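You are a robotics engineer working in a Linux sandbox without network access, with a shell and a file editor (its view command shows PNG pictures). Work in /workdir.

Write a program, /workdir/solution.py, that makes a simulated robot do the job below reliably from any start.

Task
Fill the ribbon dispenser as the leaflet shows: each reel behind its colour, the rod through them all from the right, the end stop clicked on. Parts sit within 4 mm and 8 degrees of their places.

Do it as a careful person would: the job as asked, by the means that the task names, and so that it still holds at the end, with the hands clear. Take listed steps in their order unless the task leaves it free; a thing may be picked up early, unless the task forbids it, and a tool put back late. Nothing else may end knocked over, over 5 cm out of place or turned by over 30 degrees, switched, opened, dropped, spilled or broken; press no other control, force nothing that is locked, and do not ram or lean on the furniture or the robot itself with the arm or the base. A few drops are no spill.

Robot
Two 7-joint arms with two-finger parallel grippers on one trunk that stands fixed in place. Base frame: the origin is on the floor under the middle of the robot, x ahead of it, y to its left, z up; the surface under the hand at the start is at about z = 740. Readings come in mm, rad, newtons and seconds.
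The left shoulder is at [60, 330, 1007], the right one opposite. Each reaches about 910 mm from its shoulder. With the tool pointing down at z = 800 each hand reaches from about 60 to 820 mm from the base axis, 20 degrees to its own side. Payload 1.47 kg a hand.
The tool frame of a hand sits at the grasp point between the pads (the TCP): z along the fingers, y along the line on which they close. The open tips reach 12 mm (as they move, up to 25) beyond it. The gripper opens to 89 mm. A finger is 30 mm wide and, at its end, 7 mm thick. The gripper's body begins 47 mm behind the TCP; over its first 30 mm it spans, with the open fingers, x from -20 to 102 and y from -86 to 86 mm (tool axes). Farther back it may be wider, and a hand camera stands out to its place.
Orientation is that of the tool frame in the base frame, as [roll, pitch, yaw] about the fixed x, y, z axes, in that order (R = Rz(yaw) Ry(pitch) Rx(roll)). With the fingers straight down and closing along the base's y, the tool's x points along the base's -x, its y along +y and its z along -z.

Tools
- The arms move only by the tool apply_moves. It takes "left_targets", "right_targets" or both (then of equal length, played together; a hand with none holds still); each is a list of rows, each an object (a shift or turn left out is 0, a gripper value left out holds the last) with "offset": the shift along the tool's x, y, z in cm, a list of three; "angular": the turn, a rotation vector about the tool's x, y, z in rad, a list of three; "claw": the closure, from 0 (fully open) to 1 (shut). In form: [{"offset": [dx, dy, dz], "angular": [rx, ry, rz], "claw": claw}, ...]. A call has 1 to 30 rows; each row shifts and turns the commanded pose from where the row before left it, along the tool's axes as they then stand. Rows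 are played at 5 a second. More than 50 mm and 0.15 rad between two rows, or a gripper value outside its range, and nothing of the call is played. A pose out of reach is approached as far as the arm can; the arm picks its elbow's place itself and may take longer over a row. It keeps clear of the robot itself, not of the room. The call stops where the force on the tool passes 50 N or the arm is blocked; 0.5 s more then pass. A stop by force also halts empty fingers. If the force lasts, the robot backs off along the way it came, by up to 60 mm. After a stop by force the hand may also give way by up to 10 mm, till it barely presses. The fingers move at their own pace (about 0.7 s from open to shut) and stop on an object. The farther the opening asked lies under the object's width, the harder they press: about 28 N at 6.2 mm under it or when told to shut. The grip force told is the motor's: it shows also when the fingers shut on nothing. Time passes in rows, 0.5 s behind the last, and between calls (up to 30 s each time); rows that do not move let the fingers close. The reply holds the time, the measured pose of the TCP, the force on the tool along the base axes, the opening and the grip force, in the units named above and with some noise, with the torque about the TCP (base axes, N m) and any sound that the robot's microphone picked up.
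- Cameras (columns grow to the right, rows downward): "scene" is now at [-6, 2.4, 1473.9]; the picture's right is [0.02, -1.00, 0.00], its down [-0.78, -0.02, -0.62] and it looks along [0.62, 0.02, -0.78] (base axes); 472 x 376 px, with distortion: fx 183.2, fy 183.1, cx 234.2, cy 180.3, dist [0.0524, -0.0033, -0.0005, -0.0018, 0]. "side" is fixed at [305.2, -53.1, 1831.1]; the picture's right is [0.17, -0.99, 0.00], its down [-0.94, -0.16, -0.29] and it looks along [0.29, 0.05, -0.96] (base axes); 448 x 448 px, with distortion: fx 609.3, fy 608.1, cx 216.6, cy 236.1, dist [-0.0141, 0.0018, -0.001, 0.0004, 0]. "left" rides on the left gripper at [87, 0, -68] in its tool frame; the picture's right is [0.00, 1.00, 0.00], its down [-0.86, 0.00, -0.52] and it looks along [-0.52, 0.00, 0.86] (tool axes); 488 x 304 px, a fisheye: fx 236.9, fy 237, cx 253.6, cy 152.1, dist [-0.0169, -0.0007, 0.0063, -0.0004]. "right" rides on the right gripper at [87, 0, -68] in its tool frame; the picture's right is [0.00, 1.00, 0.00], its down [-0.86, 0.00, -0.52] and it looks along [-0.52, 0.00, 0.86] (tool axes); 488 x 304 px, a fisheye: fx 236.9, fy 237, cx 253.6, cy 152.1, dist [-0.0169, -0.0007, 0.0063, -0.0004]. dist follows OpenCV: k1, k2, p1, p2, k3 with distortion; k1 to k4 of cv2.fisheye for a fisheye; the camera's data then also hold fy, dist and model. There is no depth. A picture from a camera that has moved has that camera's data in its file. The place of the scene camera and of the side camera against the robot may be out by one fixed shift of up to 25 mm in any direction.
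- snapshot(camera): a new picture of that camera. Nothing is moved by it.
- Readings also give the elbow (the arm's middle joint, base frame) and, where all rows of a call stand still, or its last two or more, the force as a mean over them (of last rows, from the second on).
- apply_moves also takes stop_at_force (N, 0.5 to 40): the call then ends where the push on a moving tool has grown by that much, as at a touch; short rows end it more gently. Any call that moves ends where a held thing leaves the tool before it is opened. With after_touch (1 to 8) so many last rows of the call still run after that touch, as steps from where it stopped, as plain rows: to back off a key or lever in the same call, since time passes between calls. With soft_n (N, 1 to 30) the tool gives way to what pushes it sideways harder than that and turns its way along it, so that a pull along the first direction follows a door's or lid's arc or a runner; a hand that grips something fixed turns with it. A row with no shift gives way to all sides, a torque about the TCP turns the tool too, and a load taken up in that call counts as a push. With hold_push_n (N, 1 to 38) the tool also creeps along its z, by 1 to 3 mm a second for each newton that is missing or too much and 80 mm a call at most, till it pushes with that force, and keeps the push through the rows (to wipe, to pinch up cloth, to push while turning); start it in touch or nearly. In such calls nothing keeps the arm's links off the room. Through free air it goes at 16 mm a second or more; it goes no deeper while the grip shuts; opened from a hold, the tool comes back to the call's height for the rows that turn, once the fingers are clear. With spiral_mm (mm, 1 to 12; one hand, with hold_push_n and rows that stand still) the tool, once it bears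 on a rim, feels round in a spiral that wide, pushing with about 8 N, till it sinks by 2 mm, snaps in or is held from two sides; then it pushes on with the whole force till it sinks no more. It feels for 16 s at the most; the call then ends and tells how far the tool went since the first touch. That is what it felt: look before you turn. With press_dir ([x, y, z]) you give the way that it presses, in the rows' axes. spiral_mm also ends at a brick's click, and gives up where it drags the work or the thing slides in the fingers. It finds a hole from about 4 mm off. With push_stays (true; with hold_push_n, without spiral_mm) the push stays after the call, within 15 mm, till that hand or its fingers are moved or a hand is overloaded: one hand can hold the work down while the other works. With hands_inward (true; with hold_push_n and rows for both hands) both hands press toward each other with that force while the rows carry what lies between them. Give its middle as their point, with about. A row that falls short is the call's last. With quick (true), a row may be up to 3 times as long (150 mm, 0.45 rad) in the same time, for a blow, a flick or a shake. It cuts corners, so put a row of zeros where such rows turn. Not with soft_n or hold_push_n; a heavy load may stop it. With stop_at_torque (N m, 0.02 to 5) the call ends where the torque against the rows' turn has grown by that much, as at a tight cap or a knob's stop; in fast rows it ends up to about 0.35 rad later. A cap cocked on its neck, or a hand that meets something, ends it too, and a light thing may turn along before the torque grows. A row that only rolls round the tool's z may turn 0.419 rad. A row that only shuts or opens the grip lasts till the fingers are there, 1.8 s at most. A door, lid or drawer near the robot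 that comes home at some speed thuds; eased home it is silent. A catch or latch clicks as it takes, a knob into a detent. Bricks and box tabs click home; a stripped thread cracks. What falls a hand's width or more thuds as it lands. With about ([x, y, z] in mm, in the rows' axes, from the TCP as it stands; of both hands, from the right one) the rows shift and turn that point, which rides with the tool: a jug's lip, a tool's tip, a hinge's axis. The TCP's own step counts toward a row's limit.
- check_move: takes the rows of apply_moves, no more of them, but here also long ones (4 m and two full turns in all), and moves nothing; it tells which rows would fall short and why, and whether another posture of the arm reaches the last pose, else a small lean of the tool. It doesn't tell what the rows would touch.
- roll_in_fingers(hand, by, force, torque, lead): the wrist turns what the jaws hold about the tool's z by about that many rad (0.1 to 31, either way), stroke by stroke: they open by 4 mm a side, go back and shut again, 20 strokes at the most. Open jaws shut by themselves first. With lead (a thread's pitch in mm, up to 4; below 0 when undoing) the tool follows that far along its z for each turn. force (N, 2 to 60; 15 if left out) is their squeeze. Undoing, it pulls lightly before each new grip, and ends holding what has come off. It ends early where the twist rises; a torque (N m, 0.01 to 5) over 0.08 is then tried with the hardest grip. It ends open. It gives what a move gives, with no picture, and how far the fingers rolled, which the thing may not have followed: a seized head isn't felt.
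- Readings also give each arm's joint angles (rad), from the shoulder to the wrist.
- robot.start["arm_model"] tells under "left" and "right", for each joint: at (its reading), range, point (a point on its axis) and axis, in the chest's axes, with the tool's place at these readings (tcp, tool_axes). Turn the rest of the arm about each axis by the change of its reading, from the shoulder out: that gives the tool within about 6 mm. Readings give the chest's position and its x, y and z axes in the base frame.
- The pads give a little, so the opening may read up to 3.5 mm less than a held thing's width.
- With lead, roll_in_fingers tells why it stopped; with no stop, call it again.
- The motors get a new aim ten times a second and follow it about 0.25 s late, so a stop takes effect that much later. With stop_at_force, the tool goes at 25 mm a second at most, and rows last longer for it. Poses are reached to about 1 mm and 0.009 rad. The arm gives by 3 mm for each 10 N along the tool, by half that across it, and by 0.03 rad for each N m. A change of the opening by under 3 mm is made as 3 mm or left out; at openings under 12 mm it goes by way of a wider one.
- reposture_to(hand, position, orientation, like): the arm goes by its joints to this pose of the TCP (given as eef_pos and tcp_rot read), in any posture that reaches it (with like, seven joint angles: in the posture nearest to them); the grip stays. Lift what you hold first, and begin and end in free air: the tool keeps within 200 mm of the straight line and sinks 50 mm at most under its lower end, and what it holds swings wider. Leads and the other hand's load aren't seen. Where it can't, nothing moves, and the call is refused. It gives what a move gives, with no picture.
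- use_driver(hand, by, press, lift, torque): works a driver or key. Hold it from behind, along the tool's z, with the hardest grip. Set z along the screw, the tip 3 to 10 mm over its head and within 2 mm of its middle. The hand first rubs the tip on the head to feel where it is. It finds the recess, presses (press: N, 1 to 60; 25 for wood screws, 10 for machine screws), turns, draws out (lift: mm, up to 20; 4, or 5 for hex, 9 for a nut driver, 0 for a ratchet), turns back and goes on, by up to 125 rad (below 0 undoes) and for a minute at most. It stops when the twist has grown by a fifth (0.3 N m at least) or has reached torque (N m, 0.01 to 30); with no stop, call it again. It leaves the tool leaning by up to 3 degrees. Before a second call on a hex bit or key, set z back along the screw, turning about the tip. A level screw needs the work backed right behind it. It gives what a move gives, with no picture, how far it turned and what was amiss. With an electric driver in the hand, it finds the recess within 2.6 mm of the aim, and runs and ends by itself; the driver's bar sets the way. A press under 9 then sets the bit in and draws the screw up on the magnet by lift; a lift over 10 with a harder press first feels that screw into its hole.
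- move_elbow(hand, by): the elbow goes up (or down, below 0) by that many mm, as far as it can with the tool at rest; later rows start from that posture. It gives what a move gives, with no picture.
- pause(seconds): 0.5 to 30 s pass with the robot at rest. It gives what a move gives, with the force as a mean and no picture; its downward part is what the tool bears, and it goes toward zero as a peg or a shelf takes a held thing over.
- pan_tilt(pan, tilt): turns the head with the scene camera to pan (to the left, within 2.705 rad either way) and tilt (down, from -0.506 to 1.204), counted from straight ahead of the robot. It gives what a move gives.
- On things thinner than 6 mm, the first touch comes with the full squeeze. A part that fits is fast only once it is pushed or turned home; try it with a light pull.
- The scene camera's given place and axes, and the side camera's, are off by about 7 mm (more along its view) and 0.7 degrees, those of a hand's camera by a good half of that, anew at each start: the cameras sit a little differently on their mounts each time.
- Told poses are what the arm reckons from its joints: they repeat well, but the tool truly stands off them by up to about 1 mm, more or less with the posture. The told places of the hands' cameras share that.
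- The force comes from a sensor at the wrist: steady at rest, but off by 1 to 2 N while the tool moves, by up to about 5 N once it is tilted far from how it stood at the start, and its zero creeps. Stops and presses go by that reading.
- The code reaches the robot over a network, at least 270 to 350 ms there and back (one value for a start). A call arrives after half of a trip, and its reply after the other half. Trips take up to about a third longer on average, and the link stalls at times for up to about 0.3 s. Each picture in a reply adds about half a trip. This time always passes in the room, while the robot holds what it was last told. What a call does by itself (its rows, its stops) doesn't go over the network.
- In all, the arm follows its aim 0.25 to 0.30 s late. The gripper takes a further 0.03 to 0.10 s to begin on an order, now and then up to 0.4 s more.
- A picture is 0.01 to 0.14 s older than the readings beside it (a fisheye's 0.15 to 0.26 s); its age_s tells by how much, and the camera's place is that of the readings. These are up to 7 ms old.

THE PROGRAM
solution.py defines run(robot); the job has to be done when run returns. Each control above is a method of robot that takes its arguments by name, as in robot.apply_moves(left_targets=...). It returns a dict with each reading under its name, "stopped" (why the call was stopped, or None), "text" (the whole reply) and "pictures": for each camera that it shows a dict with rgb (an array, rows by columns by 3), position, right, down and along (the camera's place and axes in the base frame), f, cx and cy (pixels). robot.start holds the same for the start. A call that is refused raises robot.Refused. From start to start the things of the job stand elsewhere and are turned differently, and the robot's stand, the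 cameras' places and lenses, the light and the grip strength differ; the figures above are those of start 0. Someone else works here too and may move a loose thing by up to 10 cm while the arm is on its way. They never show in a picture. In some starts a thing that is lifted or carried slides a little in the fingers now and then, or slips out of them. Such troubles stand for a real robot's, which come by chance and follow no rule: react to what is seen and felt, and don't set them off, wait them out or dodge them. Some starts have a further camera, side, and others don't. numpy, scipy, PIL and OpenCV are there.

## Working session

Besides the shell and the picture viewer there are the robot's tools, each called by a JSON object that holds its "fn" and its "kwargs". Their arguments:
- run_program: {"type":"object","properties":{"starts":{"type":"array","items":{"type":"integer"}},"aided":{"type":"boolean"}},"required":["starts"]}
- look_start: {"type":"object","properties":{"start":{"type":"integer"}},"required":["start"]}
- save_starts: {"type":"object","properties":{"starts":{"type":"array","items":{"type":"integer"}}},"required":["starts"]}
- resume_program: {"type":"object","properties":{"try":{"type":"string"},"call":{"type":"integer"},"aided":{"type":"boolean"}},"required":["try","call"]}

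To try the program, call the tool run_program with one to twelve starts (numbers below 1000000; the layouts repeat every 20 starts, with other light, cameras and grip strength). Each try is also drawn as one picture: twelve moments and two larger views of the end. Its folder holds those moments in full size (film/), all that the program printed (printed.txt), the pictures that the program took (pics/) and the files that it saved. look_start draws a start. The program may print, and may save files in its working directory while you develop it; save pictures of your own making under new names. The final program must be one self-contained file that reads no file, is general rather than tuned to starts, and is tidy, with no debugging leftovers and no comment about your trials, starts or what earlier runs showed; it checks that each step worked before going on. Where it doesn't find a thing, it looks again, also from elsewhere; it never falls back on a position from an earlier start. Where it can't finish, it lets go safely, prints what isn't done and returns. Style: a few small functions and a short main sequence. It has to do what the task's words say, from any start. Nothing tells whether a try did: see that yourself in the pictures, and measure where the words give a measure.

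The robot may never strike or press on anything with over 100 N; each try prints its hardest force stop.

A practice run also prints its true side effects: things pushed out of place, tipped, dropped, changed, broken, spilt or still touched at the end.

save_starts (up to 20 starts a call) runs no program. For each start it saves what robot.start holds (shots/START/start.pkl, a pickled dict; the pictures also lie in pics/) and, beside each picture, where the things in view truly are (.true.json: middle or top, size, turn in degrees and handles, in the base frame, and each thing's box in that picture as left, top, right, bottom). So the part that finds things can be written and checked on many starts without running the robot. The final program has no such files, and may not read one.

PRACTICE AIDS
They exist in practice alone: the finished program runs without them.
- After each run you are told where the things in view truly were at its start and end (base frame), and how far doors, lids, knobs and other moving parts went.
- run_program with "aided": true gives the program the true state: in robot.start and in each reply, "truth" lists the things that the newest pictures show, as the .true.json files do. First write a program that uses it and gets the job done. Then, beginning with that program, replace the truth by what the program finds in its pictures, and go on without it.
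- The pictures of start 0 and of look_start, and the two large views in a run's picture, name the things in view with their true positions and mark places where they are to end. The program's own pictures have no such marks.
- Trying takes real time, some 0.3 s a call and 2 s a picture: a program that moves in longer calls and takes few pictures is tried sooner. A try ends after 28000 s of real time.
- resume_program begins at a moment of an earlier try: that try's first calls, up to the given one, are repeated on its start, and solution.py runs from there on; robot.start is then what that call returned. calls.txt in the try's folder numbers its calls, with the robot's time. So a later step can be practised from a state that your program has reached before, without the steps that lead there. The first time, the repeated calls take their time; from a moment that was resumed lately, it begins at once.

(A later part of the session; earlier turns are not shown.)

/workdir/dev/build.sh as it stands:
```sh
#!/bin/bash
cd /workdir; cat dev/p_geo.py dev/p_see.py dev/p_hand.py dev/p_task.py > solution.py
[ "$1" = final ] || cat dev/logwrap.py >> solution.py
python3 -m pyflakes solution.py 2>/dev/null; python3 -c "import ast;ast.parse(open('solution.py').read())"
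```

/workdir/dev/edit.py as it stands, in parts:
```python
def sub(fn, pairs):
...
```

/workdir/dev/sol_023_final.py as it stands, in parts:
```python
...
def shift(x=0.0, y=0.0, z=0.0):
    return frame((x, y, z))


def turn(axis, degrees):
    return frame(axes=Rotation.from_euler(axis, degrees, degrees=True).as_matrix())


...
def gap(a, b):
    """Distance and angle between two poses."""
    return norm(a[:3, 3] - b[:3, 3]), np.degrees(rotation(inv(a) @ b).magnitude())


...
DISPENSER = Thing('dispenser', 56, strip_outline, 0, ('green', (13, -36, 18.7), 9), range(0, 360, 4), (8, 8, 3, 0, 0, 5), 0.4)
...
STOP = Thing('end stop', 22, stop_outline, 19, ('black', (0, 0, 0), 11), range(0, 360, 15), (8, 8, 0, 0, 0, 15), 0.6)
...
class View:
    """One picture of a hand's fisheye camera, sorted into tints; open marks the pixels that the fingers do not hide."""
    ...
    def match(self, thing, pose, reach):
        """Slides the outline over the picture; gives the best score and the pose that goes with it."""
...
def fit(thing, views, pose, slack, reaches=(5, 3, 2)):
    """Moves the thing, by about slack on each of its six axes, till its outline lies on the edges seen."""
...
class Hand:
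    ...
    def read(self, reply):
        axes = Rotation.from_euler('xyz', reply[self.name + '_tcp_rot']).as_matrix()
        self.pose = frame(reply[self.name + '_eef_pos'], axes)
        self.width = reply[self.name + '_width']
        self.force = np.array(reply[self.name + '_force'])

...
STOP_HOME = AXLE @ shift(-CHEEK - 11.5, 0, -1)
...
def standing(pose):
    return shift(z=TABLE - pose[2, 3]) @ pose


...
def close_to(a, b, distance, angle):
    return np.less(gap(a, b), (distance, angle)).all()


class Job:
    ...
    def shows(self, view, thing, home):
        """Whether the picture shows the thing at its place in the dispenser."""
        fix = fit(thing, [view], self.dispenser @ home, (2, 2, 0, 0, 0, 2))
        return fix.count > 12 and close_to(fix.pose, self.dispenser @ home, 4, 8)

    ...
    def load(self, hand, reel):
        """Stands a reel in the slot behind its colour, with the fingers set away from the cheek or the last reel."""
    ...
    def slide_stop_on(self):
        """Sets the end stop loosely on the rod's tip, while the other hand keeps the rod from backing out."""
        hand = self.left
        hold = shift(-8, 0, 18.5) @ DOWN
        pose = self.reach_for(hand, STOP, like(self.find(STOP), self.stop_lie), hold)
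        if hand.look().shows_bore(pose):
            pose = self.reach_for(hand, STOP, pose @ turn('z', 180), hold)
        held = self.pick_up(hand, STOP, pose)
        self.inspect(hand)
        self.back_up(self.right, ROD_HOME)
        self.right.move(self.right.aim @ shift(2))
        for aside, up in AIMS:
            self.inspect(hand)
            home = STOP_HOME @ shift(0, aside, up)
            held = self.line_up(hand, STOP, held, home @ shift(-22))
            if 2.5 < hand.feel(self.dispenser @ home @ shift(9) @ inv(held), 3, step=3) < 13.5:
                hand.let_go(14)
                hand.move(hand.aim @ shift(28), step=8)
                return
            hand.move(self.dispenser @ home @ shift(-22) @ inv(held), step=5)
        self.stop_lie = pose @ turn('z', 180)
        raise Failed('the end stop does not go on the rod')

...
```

View /workdir/dev/d121b.png

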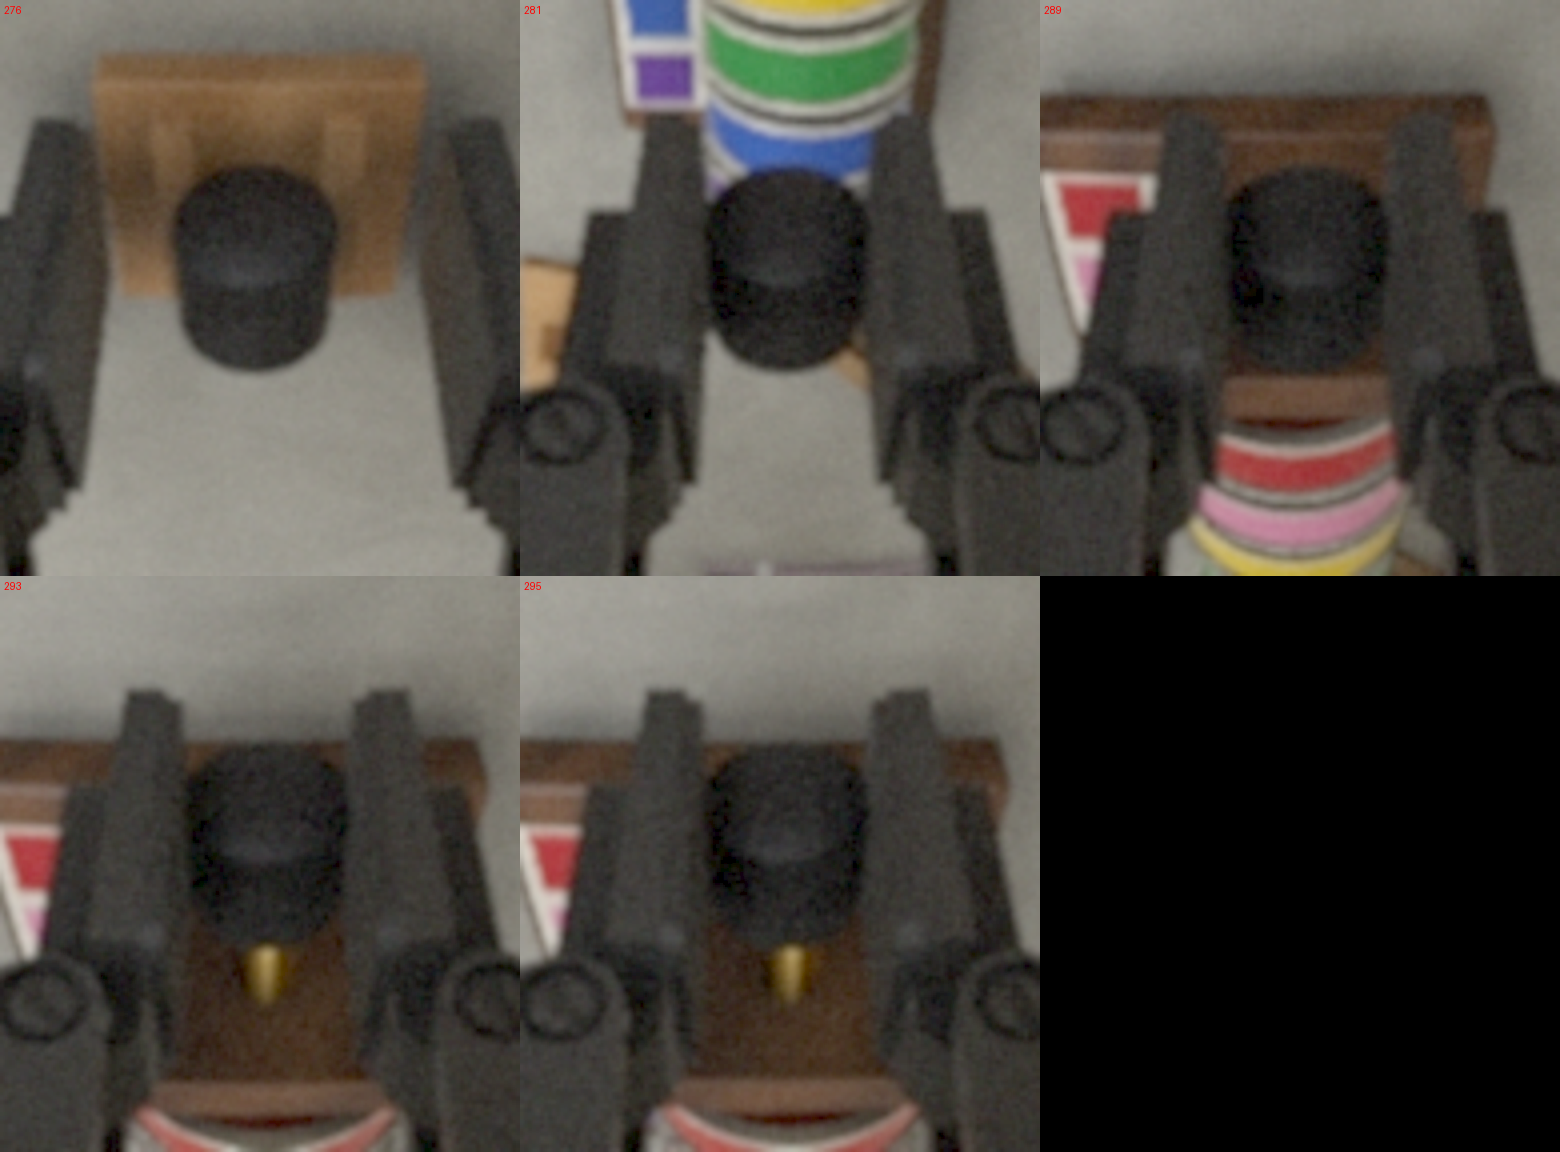

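```bash
cd /workdir; cat > solution.py <<'F'
import numpy as np
def run(robot):
    s=robot.start
    print(s.get('text','')[:900])
    print(s['left_eef_pos'],s['left_force'],s['right_eef_pos'],s['right_force'],s['left_width'])
    r=robot.snapshot(camera='left')
    for t in r.get('truth',[]):
        if any(k in t['name'] for k in ('stop','rod','disp')): print({k:v for k,v in t.items() if k!='box'})
    print(r['left_eef_pos'],r['left_force'],r['right_eef_pos'],r['right_force'])
    r=robot.snapshot(camera='right')
F
```

```text
(no output)
```

{"fn": "resume_program", "kwargs": {"try": "024_start121", "call": 255, "aided": true}}

```text
start 121: the program crashed; ended at 489 s after 1 calls; force stops 0; side effects: ribbon cap is still touched; picture: runs/025_start121/film.png
truly, at the start (base frame, mm): ribbon dispenser middle [629.0, -1.0, 780.0], turned -33.0 degrees; pink satin reel middle [672.0, 296.0, 775.0], turned 54.0 degrees; yellow satin reel middle [640.0, 251.0, 775.0], turned 54.0 degrees; red satin reel middle [609.0, 207.0, 775.0], turned 55.0 degrees; purple satin reel middle [597.0, -179.0, 775.0], turned 126.0 degrees; green satin reel middle [629.0, -223.0, 775.0], turned 126.0 degrees; blue satin reel middle [661.0, -268.0, 775.0], turned 126.0 degrees; dispenser rod middle [477.0, -291.0, 768.0], turned -10.0 degrees; end stop middle [425.0, 84.0, 759.0], turned 179.0 degrees; cap rest middle [426.0, 84.0, 746.0], turned -90.0 degrees; rod rest middle [477.0, -285.0, 755.0], turned -100.0 degrees; reel holder middle [640.0, 251.0, 746.0], turned -126.0 degrees; reel holder middle [629.0, -223.0, 746.0], turned -54.0 degrees
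truly, at the end (base frame, mm): ribbon dispenser middle [582.0, 0.0, 780.0], turned -90.0 degrees; pink satin reel middle [589.0, 38.0, 798.0], turned 0.0 degrees; yellow satin reel middle [589.0, 13.0, 798.0], turned 0.0 degrees; red satin reel middle [589.0, 65.0, 798.0], turned 0.0 degrees; purple satin reel middle [589.0, -64.0, 798.0], turned 0.0 degrees; green satin reel middle [589.0, -12.0, 798.0], turned 0.0 degrees; blue satin reel middle [589.0, -38.0, 798.0], turned 180.0 degrees; dispenser rod middle [590.0, -6.0, 800.0], turned -2.0 degrees; end stop middle [589.0, 107.0, 801.0], turned 173.0 degrees; reel holder middle [631.0, -222.0, 746.0], turned -54.0 degrees; reel holder middle [642.0, 250.0, 746.0], turned -126.0 degrees; cap rest middle [427.0, 84.0, 746.0], turned -91.0 degrees; rod rest middle [478.0, -285.0, 755.0], turned -100.0 degrees; leaflet middle [920.0, -65.0, 873.0], turned -82.0 degrees
clock: 487.8
left_eef_pos: [589.1, 114.8, 819.6]
left_tcp_rot: [3.136, 0.007, 1.569]
left_force: [-0.2, 0.0, -0.5]
left_torque: [0.06, -0.02, 0.0]
left_width: 21.6
left_grasp_force: 27.6
left_joint angles: [0.588, 0.517, -0.232, 1.799, 0.161, 0.836, 1.848]
left_elbow: [224.1, 235.0, 1237.0]
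right_eef_pos: [588.9, -129.3, 818.3]
right_tcp_rot: [-3.14, 0.07, -1.566]
right_force: [0.8, 0.4, 0.0]
right_torque: [-0.05, 0.13, 0.0]
right_width: 0.0
right_grasp_force: 18.9
right_joint angles: [-0.056, 0.525, 0.445, 1.847, -0.211, 0.801, 2.047]
right_elbow: [249.1, -318.1, 1236.9]
left joints allow a turn about the tool's z of: [5.585, -1.745]
chest position: [-0.1, -0.2, 1006.9]
chest axes: [[1.0, 0.0, 0.0], [0.0, 1.0, 0.0], [0.0, 0.0, 1.0]]
head pan, tilt: [-0.07, 0.887]
stopped in row 9 (left hand): the force on the tool changed by as much as was asked; the commanded pose now lies on the row's
[589.1, 114.8, 819.6] [-0.2, 0.0, -0.5] [588.9, -129.3, 818.3] [0.8, 0.4, 0.0] 21.6
{'name': 'ribbon dispenser', 'centre': [582.0, 0.0, 780.0], 'size': [177.0, 105.0, 80.0], 'yaw': -90.0, 'tilt': 0, 'foot_top_z': [740.0, 820.0]}
{'name': 'dispenser rod', 'centre': [590.0, -6.0, 800.0], 'size': [22.0, 22.0, 212.0], 'yaw': -2.0, 'tilt': 90, 'foot_top_z': [786.0, 813.0]}
{'name': 'end stop', 'centre': [589.0, 107.0, 801.0], 'size': [22.0, 22.0, 22.0], 'yaw': 173.0, 'tilt': 90, 'foot_top_z': [789.0, 813.0]}
{'name': 'rod rest', 'centre': [478.0, -285.0, 755.0], 'size': [220.0, 44.0, 30.0], 'yaw': -100.0, 'tilt': 0, 'foot_top_z': [740.0, 770.0]}
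Traceback (most recent call last):
  File "solution.py", line 9, in run
    print(r['left_eef_pos'],r['left_force'],r['right_eef_pos'],r['right_force'])
          ~^^^^^^^^^^^^^^^^
KeyError: 'left_eef_pos'
```

```bash
cd /workdir; cp dev/sol_023_final.py solution.py; cat dev/logwrap.py; cat dev/tr.sh; cat dev/res.sh; tail -40 runs/022_start84/trace.txt | cut -c1-260
```

```text
# ---- dev harness ----
import pickle as _pk, time as _tm, traceback as _tb
_LOG = []; _TXT = open('trace.txt', 'w')
def note(*a):
    print(*[np.round(x, 2).tolist() if isinstance(x, (np.ndarray, float)) else x for x in a], file=_TXT, flush=True)
def _P(T):
    return '(%.1f %.1f %.1f | %.2f %.2f %.2f)' % (*T[:3, 3], *Rotation.from_matrix(T[:3, :3]).as_euler('xyz', degrees=True))
class _Proxy:
    def __init__(s, r): s._r = r; s.start = r.start; s.Refused = r.Refused; s.last = r.start; s.n = 0; s.tag = ''; s.seen = {}
    def __getattr__(s, name):
        f = getattr(s._r, name)
        def call(**kw):
            s.n += 1
            rep = f(**kw)
            for t in rep.get('truth', []):
                if any(w in t['name'] for w in ('satin', 'dispenser', 'stop')):
                    o = s.seen.get(t['name']); c = np.array(t['centre'])
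                    if o is None or norm(o - c) > 4: note('   ~', t['name'], t['centre'], t['yaw']); s.seen[t['name']] = c
            if name == 'snapshot':
                c = kw['camera']
                _LOG.append(dict(tag=s.tag, n=s.n, cam=c, pic=rep['pictures'][c], read={k: v for k, v in rep.items() if k != 'pictures'}, last={k: v for k, v in s.last.items() if k != 'pictures'}))
                note('#%d snap %s -> pic %d %s' % (s.n, c, len(_LOG) - 1, s.tag))
            elif name != 'check_move':
                s.last = rep
                hs = [h for h in ('left', 'right') if kw.get(h + '_targets') or kw.get('hand') == h]
                opts = {k: v for k, v in kw.items() if 'targets' not in k and k not in ('like', 'position', 'orientation', 'hand')}
                lines = [l for l in rep['text'].split('\n') if not any(l.startswith(p) for p in ('left_', 'right_', 'clock', 'chest', 'head', 'truth', 'left joints', 'right joints'))]
                note('#%d t=%.1f %s' % (s.n, rep['clock'], name[:5]), *['%s[%d] p=%s F=%s w=%s g=%s' % (h[0], len(kw.get(h + '_targets', [])), rep[h + '_eef_pos'], rep[h + '_force'], rep[h + '_width'], rep[h + '_grasp_force']) for h in hs], opts or '', ' '.join(lines)[:260])
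            return rep
        return call
def _wrap():
    import inspect
    g = globals(); depth = [0]
    def w(f, name, quiet=False):
        def h(*a, **k):
            names = [x.name for x in a if isinstance(x, (Thing, Hand))]
            if not quiet: note('>>', name, *names)
            if not quiet and isinstance(a[0], Job): a[0].robot.tag = name + ' ' + ' '.join(names)
            depth[0] += quiet
            try: r = f(*a, **k)
            except Failed as e:
                if not getattr(e, 'told', 0): note('!! FAILED in', name, e); e.told = 1
                raise
            finally: depth[0] -= quiet
            if quiet and depth[0] == 0:
                if isinstance(r, Fix): note('   ', name, *names, _P(r.pose), '%.2f/%d' % r[1:])
                elif isinstance(r, tuple): note('   ', name, _P(r[0]), r[1], _P(a[0][0].hand.mount))
                else: note('   ', name, *names, None if r is None else _P(r))
            return r
        return h
    for n in ('fit', 'best_fix', 'fit_mount'): g[n] = w(g[n], n, True)
    for n, f in list(vars(Job).items()):
        if inspect.isfunction(f) and n not in ('__init__', 'spot', 'recheck', 'track_dispenser', 'check_grip', 'shows', 'attempt', 'clear_hands', 'press'): setattr(Job, n, w(f, n))
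_wrap()
_run = run
def run(robot):
    try:
        _run(_Proxy(robot))
    except Failed as e:
        print('FAILED', e)
    except Exception:
        note(_tb.format_exc()); print('EXCEPTION', _tb.format_exc()[-300:])
    finally:
        _pk.dump(_LOG, open('log.pkl', 'wb')); _TXT.close()
#!/bin/bash
# tr.sh RUN 'from' 'to'
sed -n "/$2/,/$3/p" /workdir/runs/$1/trace.txt | grep -v " snap \|fit .*/[0-9]$" | sed -e "s/{'stop_at_force': /{/; s/(.* hand): the force on the tool c.*//; s/ g=[0-9.]*//; s/ apply//; s/ t=[0-9.]*//; s/satin reel //; s/\.0,/,/g; s/\.0\]/]/g" | awk '{k=substr($0,1,11)} k=="    fit rod"&&k==p{next} {p=k;print}' | cut -c1-130
#!/bin/bash
# res.sh RUN CALL 'code'
cd /workdir; dev/build.sh
cat >> solution.py <<F

def _run(robot):
    import re
    def PP(s):
        a=list(map(float,s.replace('|','').split())); return frame(a[:3],Rotation.from_euler('xyz',a[3:],degrees=True).as_matrix())
    job=Job(robot); hs={'left':job.left,'right':job.right}
    t=open('/workdir/runs/$1/trace.txt').read().split('\n#%d ' % ($2+1))[0]
    for h,m in re.findall(r'>> calibrate (\w+).*?calibrate \(.*?\) [\d.]+ \((.*?)\)',t,re.S): hs[h].mount=PP(m)
    job.dispenser=standing(PP(re.findall(r'fit dispenser \((.*?)\)',t)[-1]))
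    L=_pk.load(open('/workdir/runs/$1/log.pkl','rb'))
    job.views=[View(e['pic'],hs[e['cam']]) for e in L[:6]]; job.covered=covered_cells(job.views); job.barred=barred_cells(job.covered)
    $3
F
    fit end stop (596.8 145.1 825.1 | -0.12 0.24 -90.61) 0.85/45
    fit dispenser (589.9 21.3 740.0 | 0.00 0.00 -90.20) 0.30/9
   ~ end stop [600.0, 145.0, 799.0] -172.0
#242 t=474.6 apply l[4] p=[599.2, 153.5, 818.4] F=[0.2, -0.3, -0.2] w=22.1 g=28.1  
#243 t=476.1 apply l[3] p=[599.6, 152.7, 818.4] F=[0.3, 0.1, -0.2] w=22.1 g=27.9  
#244 snap left -> pic 76 line_up left end stop
    fit end stop (598.8 144.0 799.3 | -0.12 0.31 -90.82) 0.91/50
    fit end stop (598.8 144.1 799.3 | -0.12 0.29 -90.86) 0.91/50
    fit dispenser (589.8 22.0 740.0 | 0.00 0.00 -90.18) 0.33/10
   ~ end stop [600.0, 121.0, 800.0] 177.0
#245 t=479.8 apply l[13] p=[599.5, 130.1, 818.7] F=[0.2, 0.8, -0.8] w=22.1 g=27.9 {'stop_at_force': 3} stopped in row 11 (left hand): the force on the tool changed by as much as was asked; the commanded pose now lies on the row's line, as far along as the tool
#246 t=481.1 apply l[1] p=[599.6, 130.0, 819.7] F=[0.2, -0.3, -0.1] w=35.5 g=0.0  
#247 t=483.2 apply l[6] p=[598.7, 157.5, 819.1] F=[-0.1, -0.3, 0.0] w=35.5 g=0.0  
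>> back_up left
#248 t=485.5 apply l[7] p=[598.9, 179.5, 852.4] F=[-0.1, -0.1, -0.1] w=0.0 g=23.1  
#249 t=488.2 apply l[6] p=[599.1, 179.3, 819.0] F=[-0.2, -0.3, -0.1] w=0.0 g=22.0 {'stop_at_force': 4} 
#250 t=492.8 apply l[23] p=[599.4, 148.7, 820.7] F=[0.2, 0.6, -0.4] w=0.0 g=22.5 {'stop_at_force': 2.5} stopped in row 18 (left hand): the force on the tool changed by as much as was asked; the commanded pose now lies on the row's line, as far along as the too
>> squeeze
#251 t=494.5 apply l[4] p=[599.6, 148.7, 820.6] F=[-0.5, 2.6, 0.2] w=0.0 g=22.1 r[4] p=[597.8, -108.3, 821.2] F=[-0.5, -3.0, 0.1] w=0.0 g=21.7  
#252 t=496.2 apply l[4] p=[599.3, 148.6, 820.8] F=[0.0, 4.6, -0.4] w=0.0 g=22.0 r[4] p=[597.9, -108.1, 821.3] F=[-0.1, -4.8, -0.4] w=0.0 g=22.1  
#253 t=497.9 apply l[4] p=[599.3, 148.5, 820.9] F=[0.0, 6.7, -0.4] w=0.0 g=22.0 r[4] p=[598.1, -108.0, 821.4] F=[-0.8, -7.2, 0.2] w=0.0 g=21.7  
#254 t=499.6 apply l[4] p=[599.1, 148.4, 820.9] F=[0.2, 9.1, -0.5] w=0.0 g=21.9 r[4] p=[598.0, -107.8, 821.4] F=[-0.2, -9.1, -0.7] w=0.0 g=22.0  
#255 t=501.4 apply l[4] p=[599.2, 148.2, 821.1] F=[-0.1, 12.7, -0.7] w=0.0 g=21.5 r[4] p=[598.3, -107.9, 821.4] F=[-0.3, -11.1, -0.2] w=0.0 g=22.1  
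#256 t=503.1 apply l[4] p=[599.4, 148.0, 821.1] F=[-0.7, 15.2, -0.2] w=0.0 g=22.4 r[4] p=[597.9, -107.8, 821.4] F=[-0.2, -13.3, -0.7] w=0.0 g=21.9  
#257 t=504.9 apply l[4] p=[599.2, 147.9, 821.5] F=[0.0, 17.7, -0.9] w=0.0 g=21.8 r[4] p=[598.5, -106.7, 821.7] F=[0.3, -15.9, -0.4] w=0.0 g=22.1  heard: snap
#258 t=507.9 apply l[10] p=[599.4, 148.5, 820.9] F=[0.1, 0.8, -0.3] w=0.0 g=22.2 r[10] p=[598.0, -108.1, 821.2] F=[0.2, -0.5, 0.0] w=0.0 g=22.4  
#259 t=509.6 apply l[4] p=[599.0, 155.4, 819.8] F=[0.0, -0.4, -0.2] w=0.0 g=22.1  
#260 t=511.7 apply l[6] p=[598.9, 155.8, 905.2] F=[0.0, -0.1, -0.3] w=0.0 g=22.5  
#261 t=513.4 apply r[4] p=[597.5, -115.9, 820.1] F=[0.0, -0.1, -0.3] w=0.0 g=22.7  
#262 t=515.5 apply r[6] p=[597.9, -115.7, 905.8] F=[0.1, 0.0, -0.8] w=0.0 g=22.6  
#263 t=518.4 apply r[9] p=[499.2, -340.2, 990.3] F=[0.5, 0.0, 0.1] w=0.0 g=22.9  
#264 t=520.1 apply r[1] p=[499.4, -340.0, 990.2] F=[0.6, 0.3, 0.1] w=89.0 g=0.0  
>> inspect left
#265 t=522.2 apply l[6] p=[590.2, 51.6, 929.8] F=[0.1, -0.4, -0.2] w=0.0 g=22.7  
#266 snap left -> pic 77 inspect left
    fit dispenser (590.4 22.6 740.2 | 0.00 0.00 -90.15) 0.96/92
    fit dispenser (590.3 22.5 740.0 | 0.00 0.00 -90.14) 0.96/92
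    fit end stop (598.7 122.0 799.0 | 0.00 0.00 -90.18) 0.93/52
#267 t=525.9 apply l[10] p=[499.2, 340.5, 989.1] F=[-0.1, -0.1, 0.0] w=0.0 g=22.8  
#268 t=527.6 apply l[1] p=[499.3, 340.5, 989.2] F=[0.1, -0.1, -0.1] w=89.0 g=0.1  
```

```bash
cd /workdir; cat > dev/t40.py <<'F'
import re,glob,numpy as np
for d in sorted(glob.glob('runs/01[4-7]_*')+glob.glob('runs/022_*')):
    t=open(d+'/trace.txt').read().split('\n')
    cap=None; out=[]
    ins=False
    for i,l in enumerate(t):
        if l.startswith('>> line_up left end stop'): ins=True
        m=re.match(r'    fit end stop \(([-\d.]+) ([-\d.]+) ([-\d.]+)',l)
        if m: cap=np.array(m.groups(),float)
        m=re.match(r'    fit dispenser \(([-\d.]+) ([-\d.]+) ([-\d.]+) \| \S+ \S+ (\S+)\)',l)
        if m: D=np.array(m.groups(),float)
        m=re.match(r'#\d+ t=\S+ apply l\[(\d+)\] p=\[(.*?)\] F=\[(.*?)\]',l)
        if m:
            p=np.array(eval(m.group(2)))
            if ins and 'stop_at_force' in l:
                a=np.radians(D[3]); ex=np.array([np.cos(a),np.sin(a),0])
                c=cap+p-last
                out.append('x=%.1f F=%s %s'%((c-np.r_[D[:2],0])@ex,m.group(3),re.findall(r'row \d+',l)))
                ins=False
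            last=p
    print(d[5:],out)
F
python3 dev/t40.py
```

```text
014_start12 ["x=-103.4 F=-0.9, 0.3, -0.6 ['row 10']"]
014_start13 ["x=-99.3 F=0.5, 1.1, -0.2 ['row 11']"]
014_start33 ["x=-107.1 F=0.5, 1.2, 0.5 ['row 11']"]
014_start40 ["x=-111.1 F=0.5, 1.1, 0.1 ['row 11']"]
014_start41 ["x=-99.7 F=-0.2, 0.8, 0.1 ['row 11']"]
014_start42 ["x=-98.8 F=0.3, 1.8, -0.6 ['row 11']"]
014_start43 ["x=-112.6 F=0.2, -0.3, 0.9 ['row 9']"]
014_start46 ["x=-100.1 F=-0.7, 0.6, -0.3 ['row 11']"]
014_start47 ["x=-112.1 F=0.4, -0.3, 0.2 ['row 11']"]
014_start48 ["x=-109.4 F=0.2, 0.7, -0.3 ['row 10']"]
014_start49 ["x=-99.6 F=1.0, 0.3, 0.0 ['row 10']"]
014_start50 ["x=-99.6 F=0.1, 1.1, -0.4 ['row 10']"]
015_start12 ["x=-112.8 F=-0.6, -0.7, -0.5 ['row 6']", "x=-113.2 F=-0.7, 0.1, -0.4 ['row 6']", "x=-108.6 F=-0.5, -0.8, -0.3 ['row 7']", "x=-115.2 F=-1.0, -0.5, -0.3 ['row 7']", "x=-102.5 F=-0.7, 0.2, -0.3 ['row 10']"]
015_start48 ["x=-109.0 F=0.2, -0.3, -0.2 ['row 7']", "x=-98.1 F=0.6, 0.5, -0.6 ['row 11']"]
015_start52 ["x=-100.1 F=-0.5, 0.7, 0.9 ['row 11']"]
015_start53 ["x=-110.9 F=-0.5, 0.2, 0.6 ['row 7']", "x=-110.7 F=-0.3, 1.2, 1.1 ['row 7']", "x=-106.5 F=-0.3, 0.3, 0.4 ['row 8']", "x=-107.0 F=0.0, 0.0, 0.5 ['row 8']", "x=-106.8 F=0.0, 0.1, 0.5 ['row 8']", "x=-119.9 F=-0.3, 0.0, 0.7 ['row 9']", "x=-104.3 F=1.0, -1.2, 1.8 ['row 9']"]
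015_start54 ["x=-98.6 F=0.0, 0.3, -0.1 ['row 11']"]
015_start55 ["x=-113.1 F=-0.2, 1.1, 0.0 ['row 10']"]
015_start56 ["x=-101.8 F=-0.1, 0.7, 0.3 ['row 10']"]
015_start57 ["x=-101.1 F=0.0, 1.1, 0.0 ['row 11']"]
015_start58 []
015_start59 ["x=-111.5 F=-0.3, 0.1, 0.0 ['row 11']"]
015_start64 ["x=-101.6 F=-0.1, 1.1, 0.0 ['row 11']"]
015_start65 ["x=-107.4 F=0.1, 0.8, 0.0 ['row 11']"]
016_start53 ["x=-99.0 F=-0.1, 0.7, -0.1 ['row 11']"]
016_start58 ["x=-100.4 F=0.4, 0.4, 0.6 ['row 11']"]
016_start60 ["x=-101.0 F=1.3, 1.2, -0.2 ['row 11']"]
016_start61 ["x=-99.1 F=0.3, 1.4, -0.2 ['row 10']"]
016_start62 ["x=-99.1 F=0.5, 0.6, -0.7 ['row 11']"]
016_start63 ["x=-112.3 F=0.5, 0.9, -0.8 ['row 11']"]
016_start66 ["x=-109.5 F=0.0, 0.7, -0.5 ['row 11']"]
016_start67 ["x=-110.2 F=0.4, 2.0, -0.9 ['row 11']"]
016_start68 ["x=-109.4 F=-0.1, 0.5, -0.2 ['row 11']"]
016_start69 ["x=-114.7 F=-0.2, -0.7, 0.3 ['row 8']", "x=-110.9 F=-0.5, 0.5, -0.2 ['row 11']"]
016_start70 ["x=-110.6 F=0.2, 0.9, 0.1 ['row 11']"]
016_start71 ["x=-99.0 F=0.2, 1.0, -0.5 ['row 11']"]
017_start72 ["x=-98.8 F=-0.6, 0.2, -0.2 ['row 11']"]
017_start73 ["x=-110.9 F=0.8, 1.2, 0.2 ['row 11']"]
017_start74 ["x=-111.1 F=0.1, 0.7, 0.0 ['row 10']"]
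017_start75 ["x=-100.3 F=-0.2, 0.1, 0.6 ['row 11']"]
017_start76 ["x=-108.5 F=-0.6, 1.0, -0.1 ['row 11']"]
017_start77 ["x=-99.3 F=0.6, 1.0, -0.2 ['row 11']"]
017_start78 ["x=-99.6 F=1.2, 0.5, -0.1 ['row 11']"]
017_start79 ["x=-99.3 F=0.3, 1.5, -0.7 ['row 11']"]
017_start80 ["x=-99.6 F=-0.1, -0.1, -0.3 ['row 10']"]
017_start81 ["x=-112.5 F=0.0, 0.8, -0.5 ['row 11']"]
017_start82 ["x=-108.7 F=0.0, 0.9, -0.4 ['row 11']"]
017_start83 ["x=-112.1 F=0.4, 0.8, -0.7 ['row 11']"]
022_start84 ["x=-99.5 F=0.2, 0.8, -0.8 ['row 11']"]
022_start85 ["x=-98.9 F=0.5, 1.1, -0.7 ['row 11']"]
022_start86 ["x=-110.7 F=0.3, 1.1, -0.7 ['row 11']"]
022_start87 ["x=-110.0 F=-0.3, 0.2, -0.5 ['row 11']"]
022_start88 ["x=-110.4 F=0.1, 0.4, -0.4 ['row 11']"]
022_start89 ["x=-98.6 F=-0.3, 1.0, -0.3 ['row 11']"]
022_start90 ["x=-109.6 F=0.3, 0.8, -0.5 ['row 11']"]
022_start91 ["x=-112.5 F=0.2, 1.2, -0.2 ['row 10']"]
022_start92 ["x=-106.5 F=0.1, 0.4, 0.1 ['row 10']"]
022_start93 ["x=-99.6 F=-0.1, 1.7, -0.9 ['row 11']"]
022_start94 ["x=-111.5 F=-0.6, 1.1, -0.6 ['row 10']"]
022_start95 ["x=-107.8 F=-0.3, 0.2, 0.1 ['row 11']"]
```

```bash
cd /workdir; cat > dev/t40.py <<'F'
import re,glob,sys,numpy as np
for d in sorted(sum((glob.glob('runs/%s_*'%r) for r in sys.argv[1:]),[])):
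    t=open(d+'/trace.txt').read().split('\n')
    caps=[]; out=[]
    ins=False
    for i,l in enumerate(t):
        if l.startswith('>> line_up left end stop'): ins=True
        if ' snap ' in l: caps=[]
        m=re.match(r'    fit end stop \(([-\d.]+) ([-\d.]+) ([-\d.]+).*/(\d+)',l)
        if m: caps.append(np.array(m.groups(),float))
        m=re.match(r'   ~ end stop \[(.*?)\]',l)
        if m: T=np.array(eval(m.group(1)))
        m=re.match(r'    fit dispenser \(([-\d.]+) ([-\d.]+) ([-\d.]+) \| \S+ \S+ (\S+)\) \S+/(\d+)',l)
        if m and int(m.group(5))>26: D=np.array(m.groups(),float)
        m=re.match(r'#\d+ t=\S+ apply l\[(\d+)\] p=\[(.*?)\] F=\[(.*?)\]',l)
        if m:
            p=np.array(eval(m.group(2)))
            if ins and 'stop_at_force' in l:
                a=np.radians(D[3]); ex=np.array([np.cos(a),np.sin(a),0])
                cap=max(caps,key=lambda c:c[3])
                c=cap[:3]+p-last
                out.append('est=%.1f true=%.1f went=%.1f n=%s %s'%((c-np.r_[D[:2],0])@ex,(T-np.r_[D[:2],0])@ex,(p-last)@ex,[int(c[3]) for c in caps],re.findall(r'row \d+',l)))
                ins=False
            last=p
    print(d[5:],*out)
F
python3 dev/t40.py 016 017 022
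```

```text
016_start53 est=-98.3 true=-98.7 went=23.2 n=[46, 47] ['row 11']
016_start58 est=-99.9 true=-100.6 went=22.5 n=[46, 46] ['row 11']
016_start60 est=-98.6 true=-99.1 went=24.0 n=[54, 54] ['row 11']
016_start61 est=-99.6 true=-100.1 went=22.0 n=[46, 47] ['row 10']
016_start62 est=-98.5 true=-100.6 went=23.8 n=[50, 51] ['row 11']
016_start63 est=-98.5 true=-99.6 went=23.5 n=[56, 12] ['row 11']
016_start66 est=-99.0 true=-101.1 went=22.9 n=[44, 14] ['row 11']
016_start67 est=-98.0 true=-98.7 went=23.1 n=[53, 11] ['row 11']
016_start68 est=-98.3 true=-100.6 went=24.4 n=[55, 8] ['row 11']
016_start69 est=-104.6 true=-107.0 went=17.2 n=[50, 14] ['row 8'] est=-98.4 true=-101.1 went=23.5 n=[49, 13] ['row 11']
016_start70 est=-98.5 true=-98.9 went=23.8 n=[52, 8] ['row 11']
016_start71 est=-98.0 true=-100.7 went=24.0 n=[48, 48] ['row 11']
017_start72 est=-98.3 true=-100.3 went=23.5 n=[51, 52] ['row 11']
017_start73 est=-97.8 true=-101.0 went=24.3 n=[49, 9] ['row 11']
017_start74 est=-98.9 true=-100.3 went=23.4 n=[51, 14] ['row 10']
017_start75 est=-98.5 true=-98.9 went=23.1 n=[49, 48] ['row 11']
017_start76 est=-98.3 true=-99.5 went=23.5 n=[53, 12] ['row 11']
017_start77 est=-98.5 true=-100.6 went=23.0 n=[51, 51] ['row 11']
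017_start78 est=-99.0 true=-99.9 went=22.8 n=[47, 47] ['row 11']
017_start79 est=-98.1 true=-98.7 went=23.3 n=[50, 50] ['row 11']
017_start80 est=-98.8 true=-99.0 went=22.9 n=[49, 48] ['row 10']
017_start81 est=-98.7 true=-100.0 went=22.9 n=[52, 17] ['row 11']
017_start82 est=-98.7 true=-98.7 went=23.4 n=[41, 16] ['row 11']
017_start83 est=-98.5 true=-99.5 went=23.1 n=[47, 16] ['row 11']
022_start84 est=-99.2 true=-98.8 went=22.6 n=[50, 50] ['row 11']
022_start85 est=-97.9 true=-100.5 went=24.4 n=[54, 55] ['row 11']
022_start86 est=-97.9 true=-100.0 went=24.0 n=[48, 8] ['row 11']
022_start87 est=-98.8 true=-100.4 went=24.1 n=[48, 17] ['row 11']
022_start88 est=-98.1 true=-100.3 went=23.6 n=[46, 13] ['row 11']
022_start89 est=-98.3 true=-99.5 went=23.8 n=[46, 44] ['row 11']
022_start90 est=-98.4 true=-99.6 went=23.0 n=[51, 13] ['row 11']
022_start91 est=-99.7 true=-101.3 went=22.2 n=[52, 16] ['row 10']
022_start92 est=-98.9 true=-101.0 went=22.4 n=[53, 10] ['row 10']
022_start93 est=-99.0 true=-99.5 went=23.2 n=[52, 51] ['row 11']
022_start94 est=-99.3 true=-100.4 went=22.3 n=[52, 13] ['row 10']
022_start95 est=-98.3 true=-99.2 went=23.3 n=[46, 12] ['row 11']
```

```bash
cd /workdir; python3 dev/t40.py 015 | grep "start12\|start48\|start53"; cat > dev/t41.py <<'F'
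import re,glob,sys,numpy as np
R=[];S=[];nocarry=[];n=0
for d in sorted(sum((glob.glob('runs/%s_*'%r) for r in sys.argv[1:]),[])):
    txt=open(d+'/trace.txt').read(); t=txt.split('\n'); n+=1
    if '>> carry' not in txt and 'plan_carry' not in txt: nocarry.append(d)
    ins=False
    for l in t:
        if ' snap ' in l: ins='inspect' in l
        m=re.match(r'    fit (\w+ reel|end stop) \(.*\) ([\d.]+)/(\d+)',l)
        if m and ins: (S if 'stop' in m.group(1) else R).append((float(m.group(2)),int(m.group(3))))
R=np.array(R);S=np.array(S)
print(n,nocarry)
for name,A in (('reel',R),('stop',S)):
    print(name); 
    for lo,hi in ((0,0),(1,6),(7,12),(13,18),(19,25),(26,35),(36,200)):
        B=A[(A[:,1]>=lo)&(A[:,1]<=hi)]
        if len(B): print('  count',lo,hi,len(B),'merit',B[:,0].min(),B[:,0].max())
F
python3 dev/t41.py 016 017 022
cat > dev/t42.py <<'F'
import sys,json,numpy as np; sys.path.insert(0,'.')
from PIL import Image
exec(open('dev/sol_023_final.py').read())
class H: mount=np.eye(4)
for n in ('308','321','266'):
    j=json.load(open(f'runs/024_start121/pics/{n}_left.json')); j['rgb']=np.array(Image.open(f'runs/024_start121/pics/{n}_left.png').convert('RGB'))
    v=View(j,H); D=shift(582,0,740)@turn('z',-90)
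    D=standing(fit(DISPENSER,[v],v.match(DISPENSER,D,16)[1],DISPENSER.slack).pose); D=fit(DISPENSER,[v],D,(3,3,0,0,0,1)).pose
    f=fit(STOP,[v],D@STOP_HOME,(2,2,0,0,0,2)); print(n,f.merit,f.count,gap(f.pose,D@STOP_HOME))
F
python3 dev/t42.py
```

```text
015_start12 est=-110.7 true=-112.7 went=11.8 n=[49, 49] ['row 6'] est=-112.0 true=-112.7 went=10.7 n=[46, 45] ['row 6'] est=-107.4 true=-109.7 went=15.4 n=[51, 51] ['row 7'] est=-108.9 true=-111.7 went=13.6 n=[54, 54] ['row 7'] est=-100.9 true=-102.7 went=21.4 n=[47, 48] ['row 10']
015_start48 est=-108.3 true=-109.0 went=14.6 n=[56, 56] ['row 7'] est=-97.8 true=-100.5 went=24.0 n=[54, 54] ['row 11']
015_start53 est=-110.0 true=-109.5 went=12.1 n=[40, 39] ['row 7'] est=-110.1 true=-108.2 went=12.5 n=[45, 41] ['row 7'] est=-106.0 true=-105.6 went=14.8 n=[35, 38] ['row 8'] est=-106.6 true=-103.8 went=16.3 n=[40, 40] ['row 8'] est=-106.1 true=-103.9 went=15.9 n=[38, 37] ['row 8'] est=-105.3 true=-101.9 went=16.8 n=[37, 20] ['row 9'] est=-103.4 true=-103.2 went=18.0 n=[37, 37] ['row 9']
36 ['runs/022_start88']
reel
  count 0 0 419 merit 0.0 0.0
  count 1 6 13 merit 0.01 0.07
  count 19 25 103 merit 0.24 0.83
  count 26 35 437 merit 0.3 0.97
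stop
  count 0 0 36 merit 0.0 0.0
  count 36 200 41 merit 0.87 1.0
308 0.25 14 (np.float64(0.769734558101142), np.float64(5.532457468178569))
321 0.21428571428571427 12 (np.float64(1.520625881931905), np.float64(0.10245274953320418))
266 0.0 0 (np.float64(0.0), np.float64(3.106009366819196e-18))
```

```bash
cd /workdir; cat > dev/t43.py <<'F'
import re,glob,sys,numpy as np
V=[]
for d in sorted(sum((glob.glob('runs/%s_*'%r) for r in sys.argv[1:]),[])):
    t=open(d+'/trace.txt').read().split('\n')
    caps=[]; ins=False
    for i,l in enumerate(t):
        if re.match('>> line_up \w+ \w+ reel',l): ins=True
        if ' snap ' in l: caps=[]
        m=re.match(r'    fit \w+ reel \(([-\d.]+) ([-\d.]+) ([-\d.]+).* (\S+)/(\d+)',l)
        if m: caps.append(np.array(m.groups(),float))
        m=re.match(r'#\d+ t=\S+ apply [lr]\[(\d+)\] p=\[(.*?)\] F=\[(.*?)\]',l)
        if m:
            p=np.array(eval(m.group(2)))
            if ins and 'stop_at_force' in l:
                cap=max(caps,key=lambda c:c[4]); z=cap[2]+p[2]-last[2]-797
                V.append((z,cap[3],d[5:],l.split()[0])); ins=False
            last=p
V.sort(); z=np.array([v[0] for v in V]); print(len(z),np.histogram(z,[-5,0,1,2,3,4,6,8,10,12,14.5,20,30,60])); print(V[-8:]); print('least merit',sorted(v[1] for v in V)[:6])
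F
python3 dev/t43.py 016 017 022; grep -h "FAILED" runs/01[67]_*/trace.txt runs/022_*/trace.txt | sort | uniq -c; cat runs/02[34]_*/printed.txt | sort | uniq -c
```

```text
219 (array([  0,   6, 150,  47,   0,   1,   0,   0,   3,   9,   0,   1,   2]), array([-5. ,  0. ,  1. ,  2. ,  3. ,  4. ,  6. ,  8. , 10. , 12. , 14.5,
       20. , 30. , 60. ]))
[(np.float64(12.400000000000091), np.float64(0.77), '017_start76', '#204'), (np.float64(12.600000000000023), np.float64(0.79), '022_start86', '#179'), (np.float64(12.799999999999955), np.float64(0.72), '017_start73', '#234'), (np.float64(13.100000000000136), np.float64(0.79), '017_start79', '#174'), (np.float64(13.300000000000182), np.float64(0.83), '022_start89', '#178'), (np.float64(29.000000000000114), np.float64(0.85), '016_start62', '#147'), (np.float64(30.800000000000182), np.float64(0.76), '016_start70', '#78'), (np.float64(31.499999999999886), np.float64(0.85), '016_start62', '#155')]
least merit [np.float64(0.71), np.float64(0.72), np.float64(0.72), np.float64(0.72), np.float64(0.73), np.float64(0.73)]
      3 !! FAILED in calibrate the left camera does not see the strip steadily
      1 !! FAILED in cap the end stop has not clicked on
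      1 !! FAILED in carry the dispenser did not arrive
      1 !! FAILED in carry the dispenser has been moved
      1 !! FAILED in reach_for the dispenser is no longer where it was
      1 Not done: click the end stop on.
     23 The dispenser is filled.
      1 Trouble: the dispenser did not arrive.
      3 Trouble: the end stop is not to be seen.
      2 Trouble: the fingers do not meet the end of the dispenser.
      1 Trouble: the left camera does not see the strip steadily./workdir/dev/t43.py:7: SyntaxWarning: invalid escape sequence '\w'
  if re.match('>> line_up \w+ \w+ reel',l): ins=True
```

```bash
cd /workdir; cat dev/edit.py; python3 - <<'F'
import sys; sys.path.insert(0,'dev')
from edit import sub
sub('dev/p_task.py',[("3, step=3) < 13.5:","3, step=3) < 10.5:"),
("return fix.count > 12 and close_to(","return fix.count > (25 if thing is STOP else 12) and close_to(")])
F
dev/build.sh; diff <(head -933 solution.py) dev/sol_023_final.py
```

```text
def sub(fn, pairs):
    s=open(fn).read()
    for p in pairs:
        if len(p)==3:
            a,z,b=p; assert s.count(a)==1,(fn,a,s.count(a)); i=s.index(a); j=s.index(z,i); s=s[:i]+b+s[j:]
        else:
            a,b=p; assert s.count(a)==1,(fn,a,s.count(a)); s=s.replace(a,b)
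    open(fn,'w').write(s)
623c623
<         return fix.count > (25 if thing is STOP else 12) and close_to(fix.pose, self.dispenser @ home, 4, 8)
---
>         return fix.count > 12 and close_to(fix.pose, self.dispenser @ home, 4, 8)
876c876
<             if 2.5 < hand.feel(self.dispenser @ home @ shift(9) @ inv(held), 3, step=3) < 10.5:
---
>             if 2.5 < hand.feel(self.dispenser @ home @ shift(9) @ inv(held), 3, step=3) < 13.5:
```

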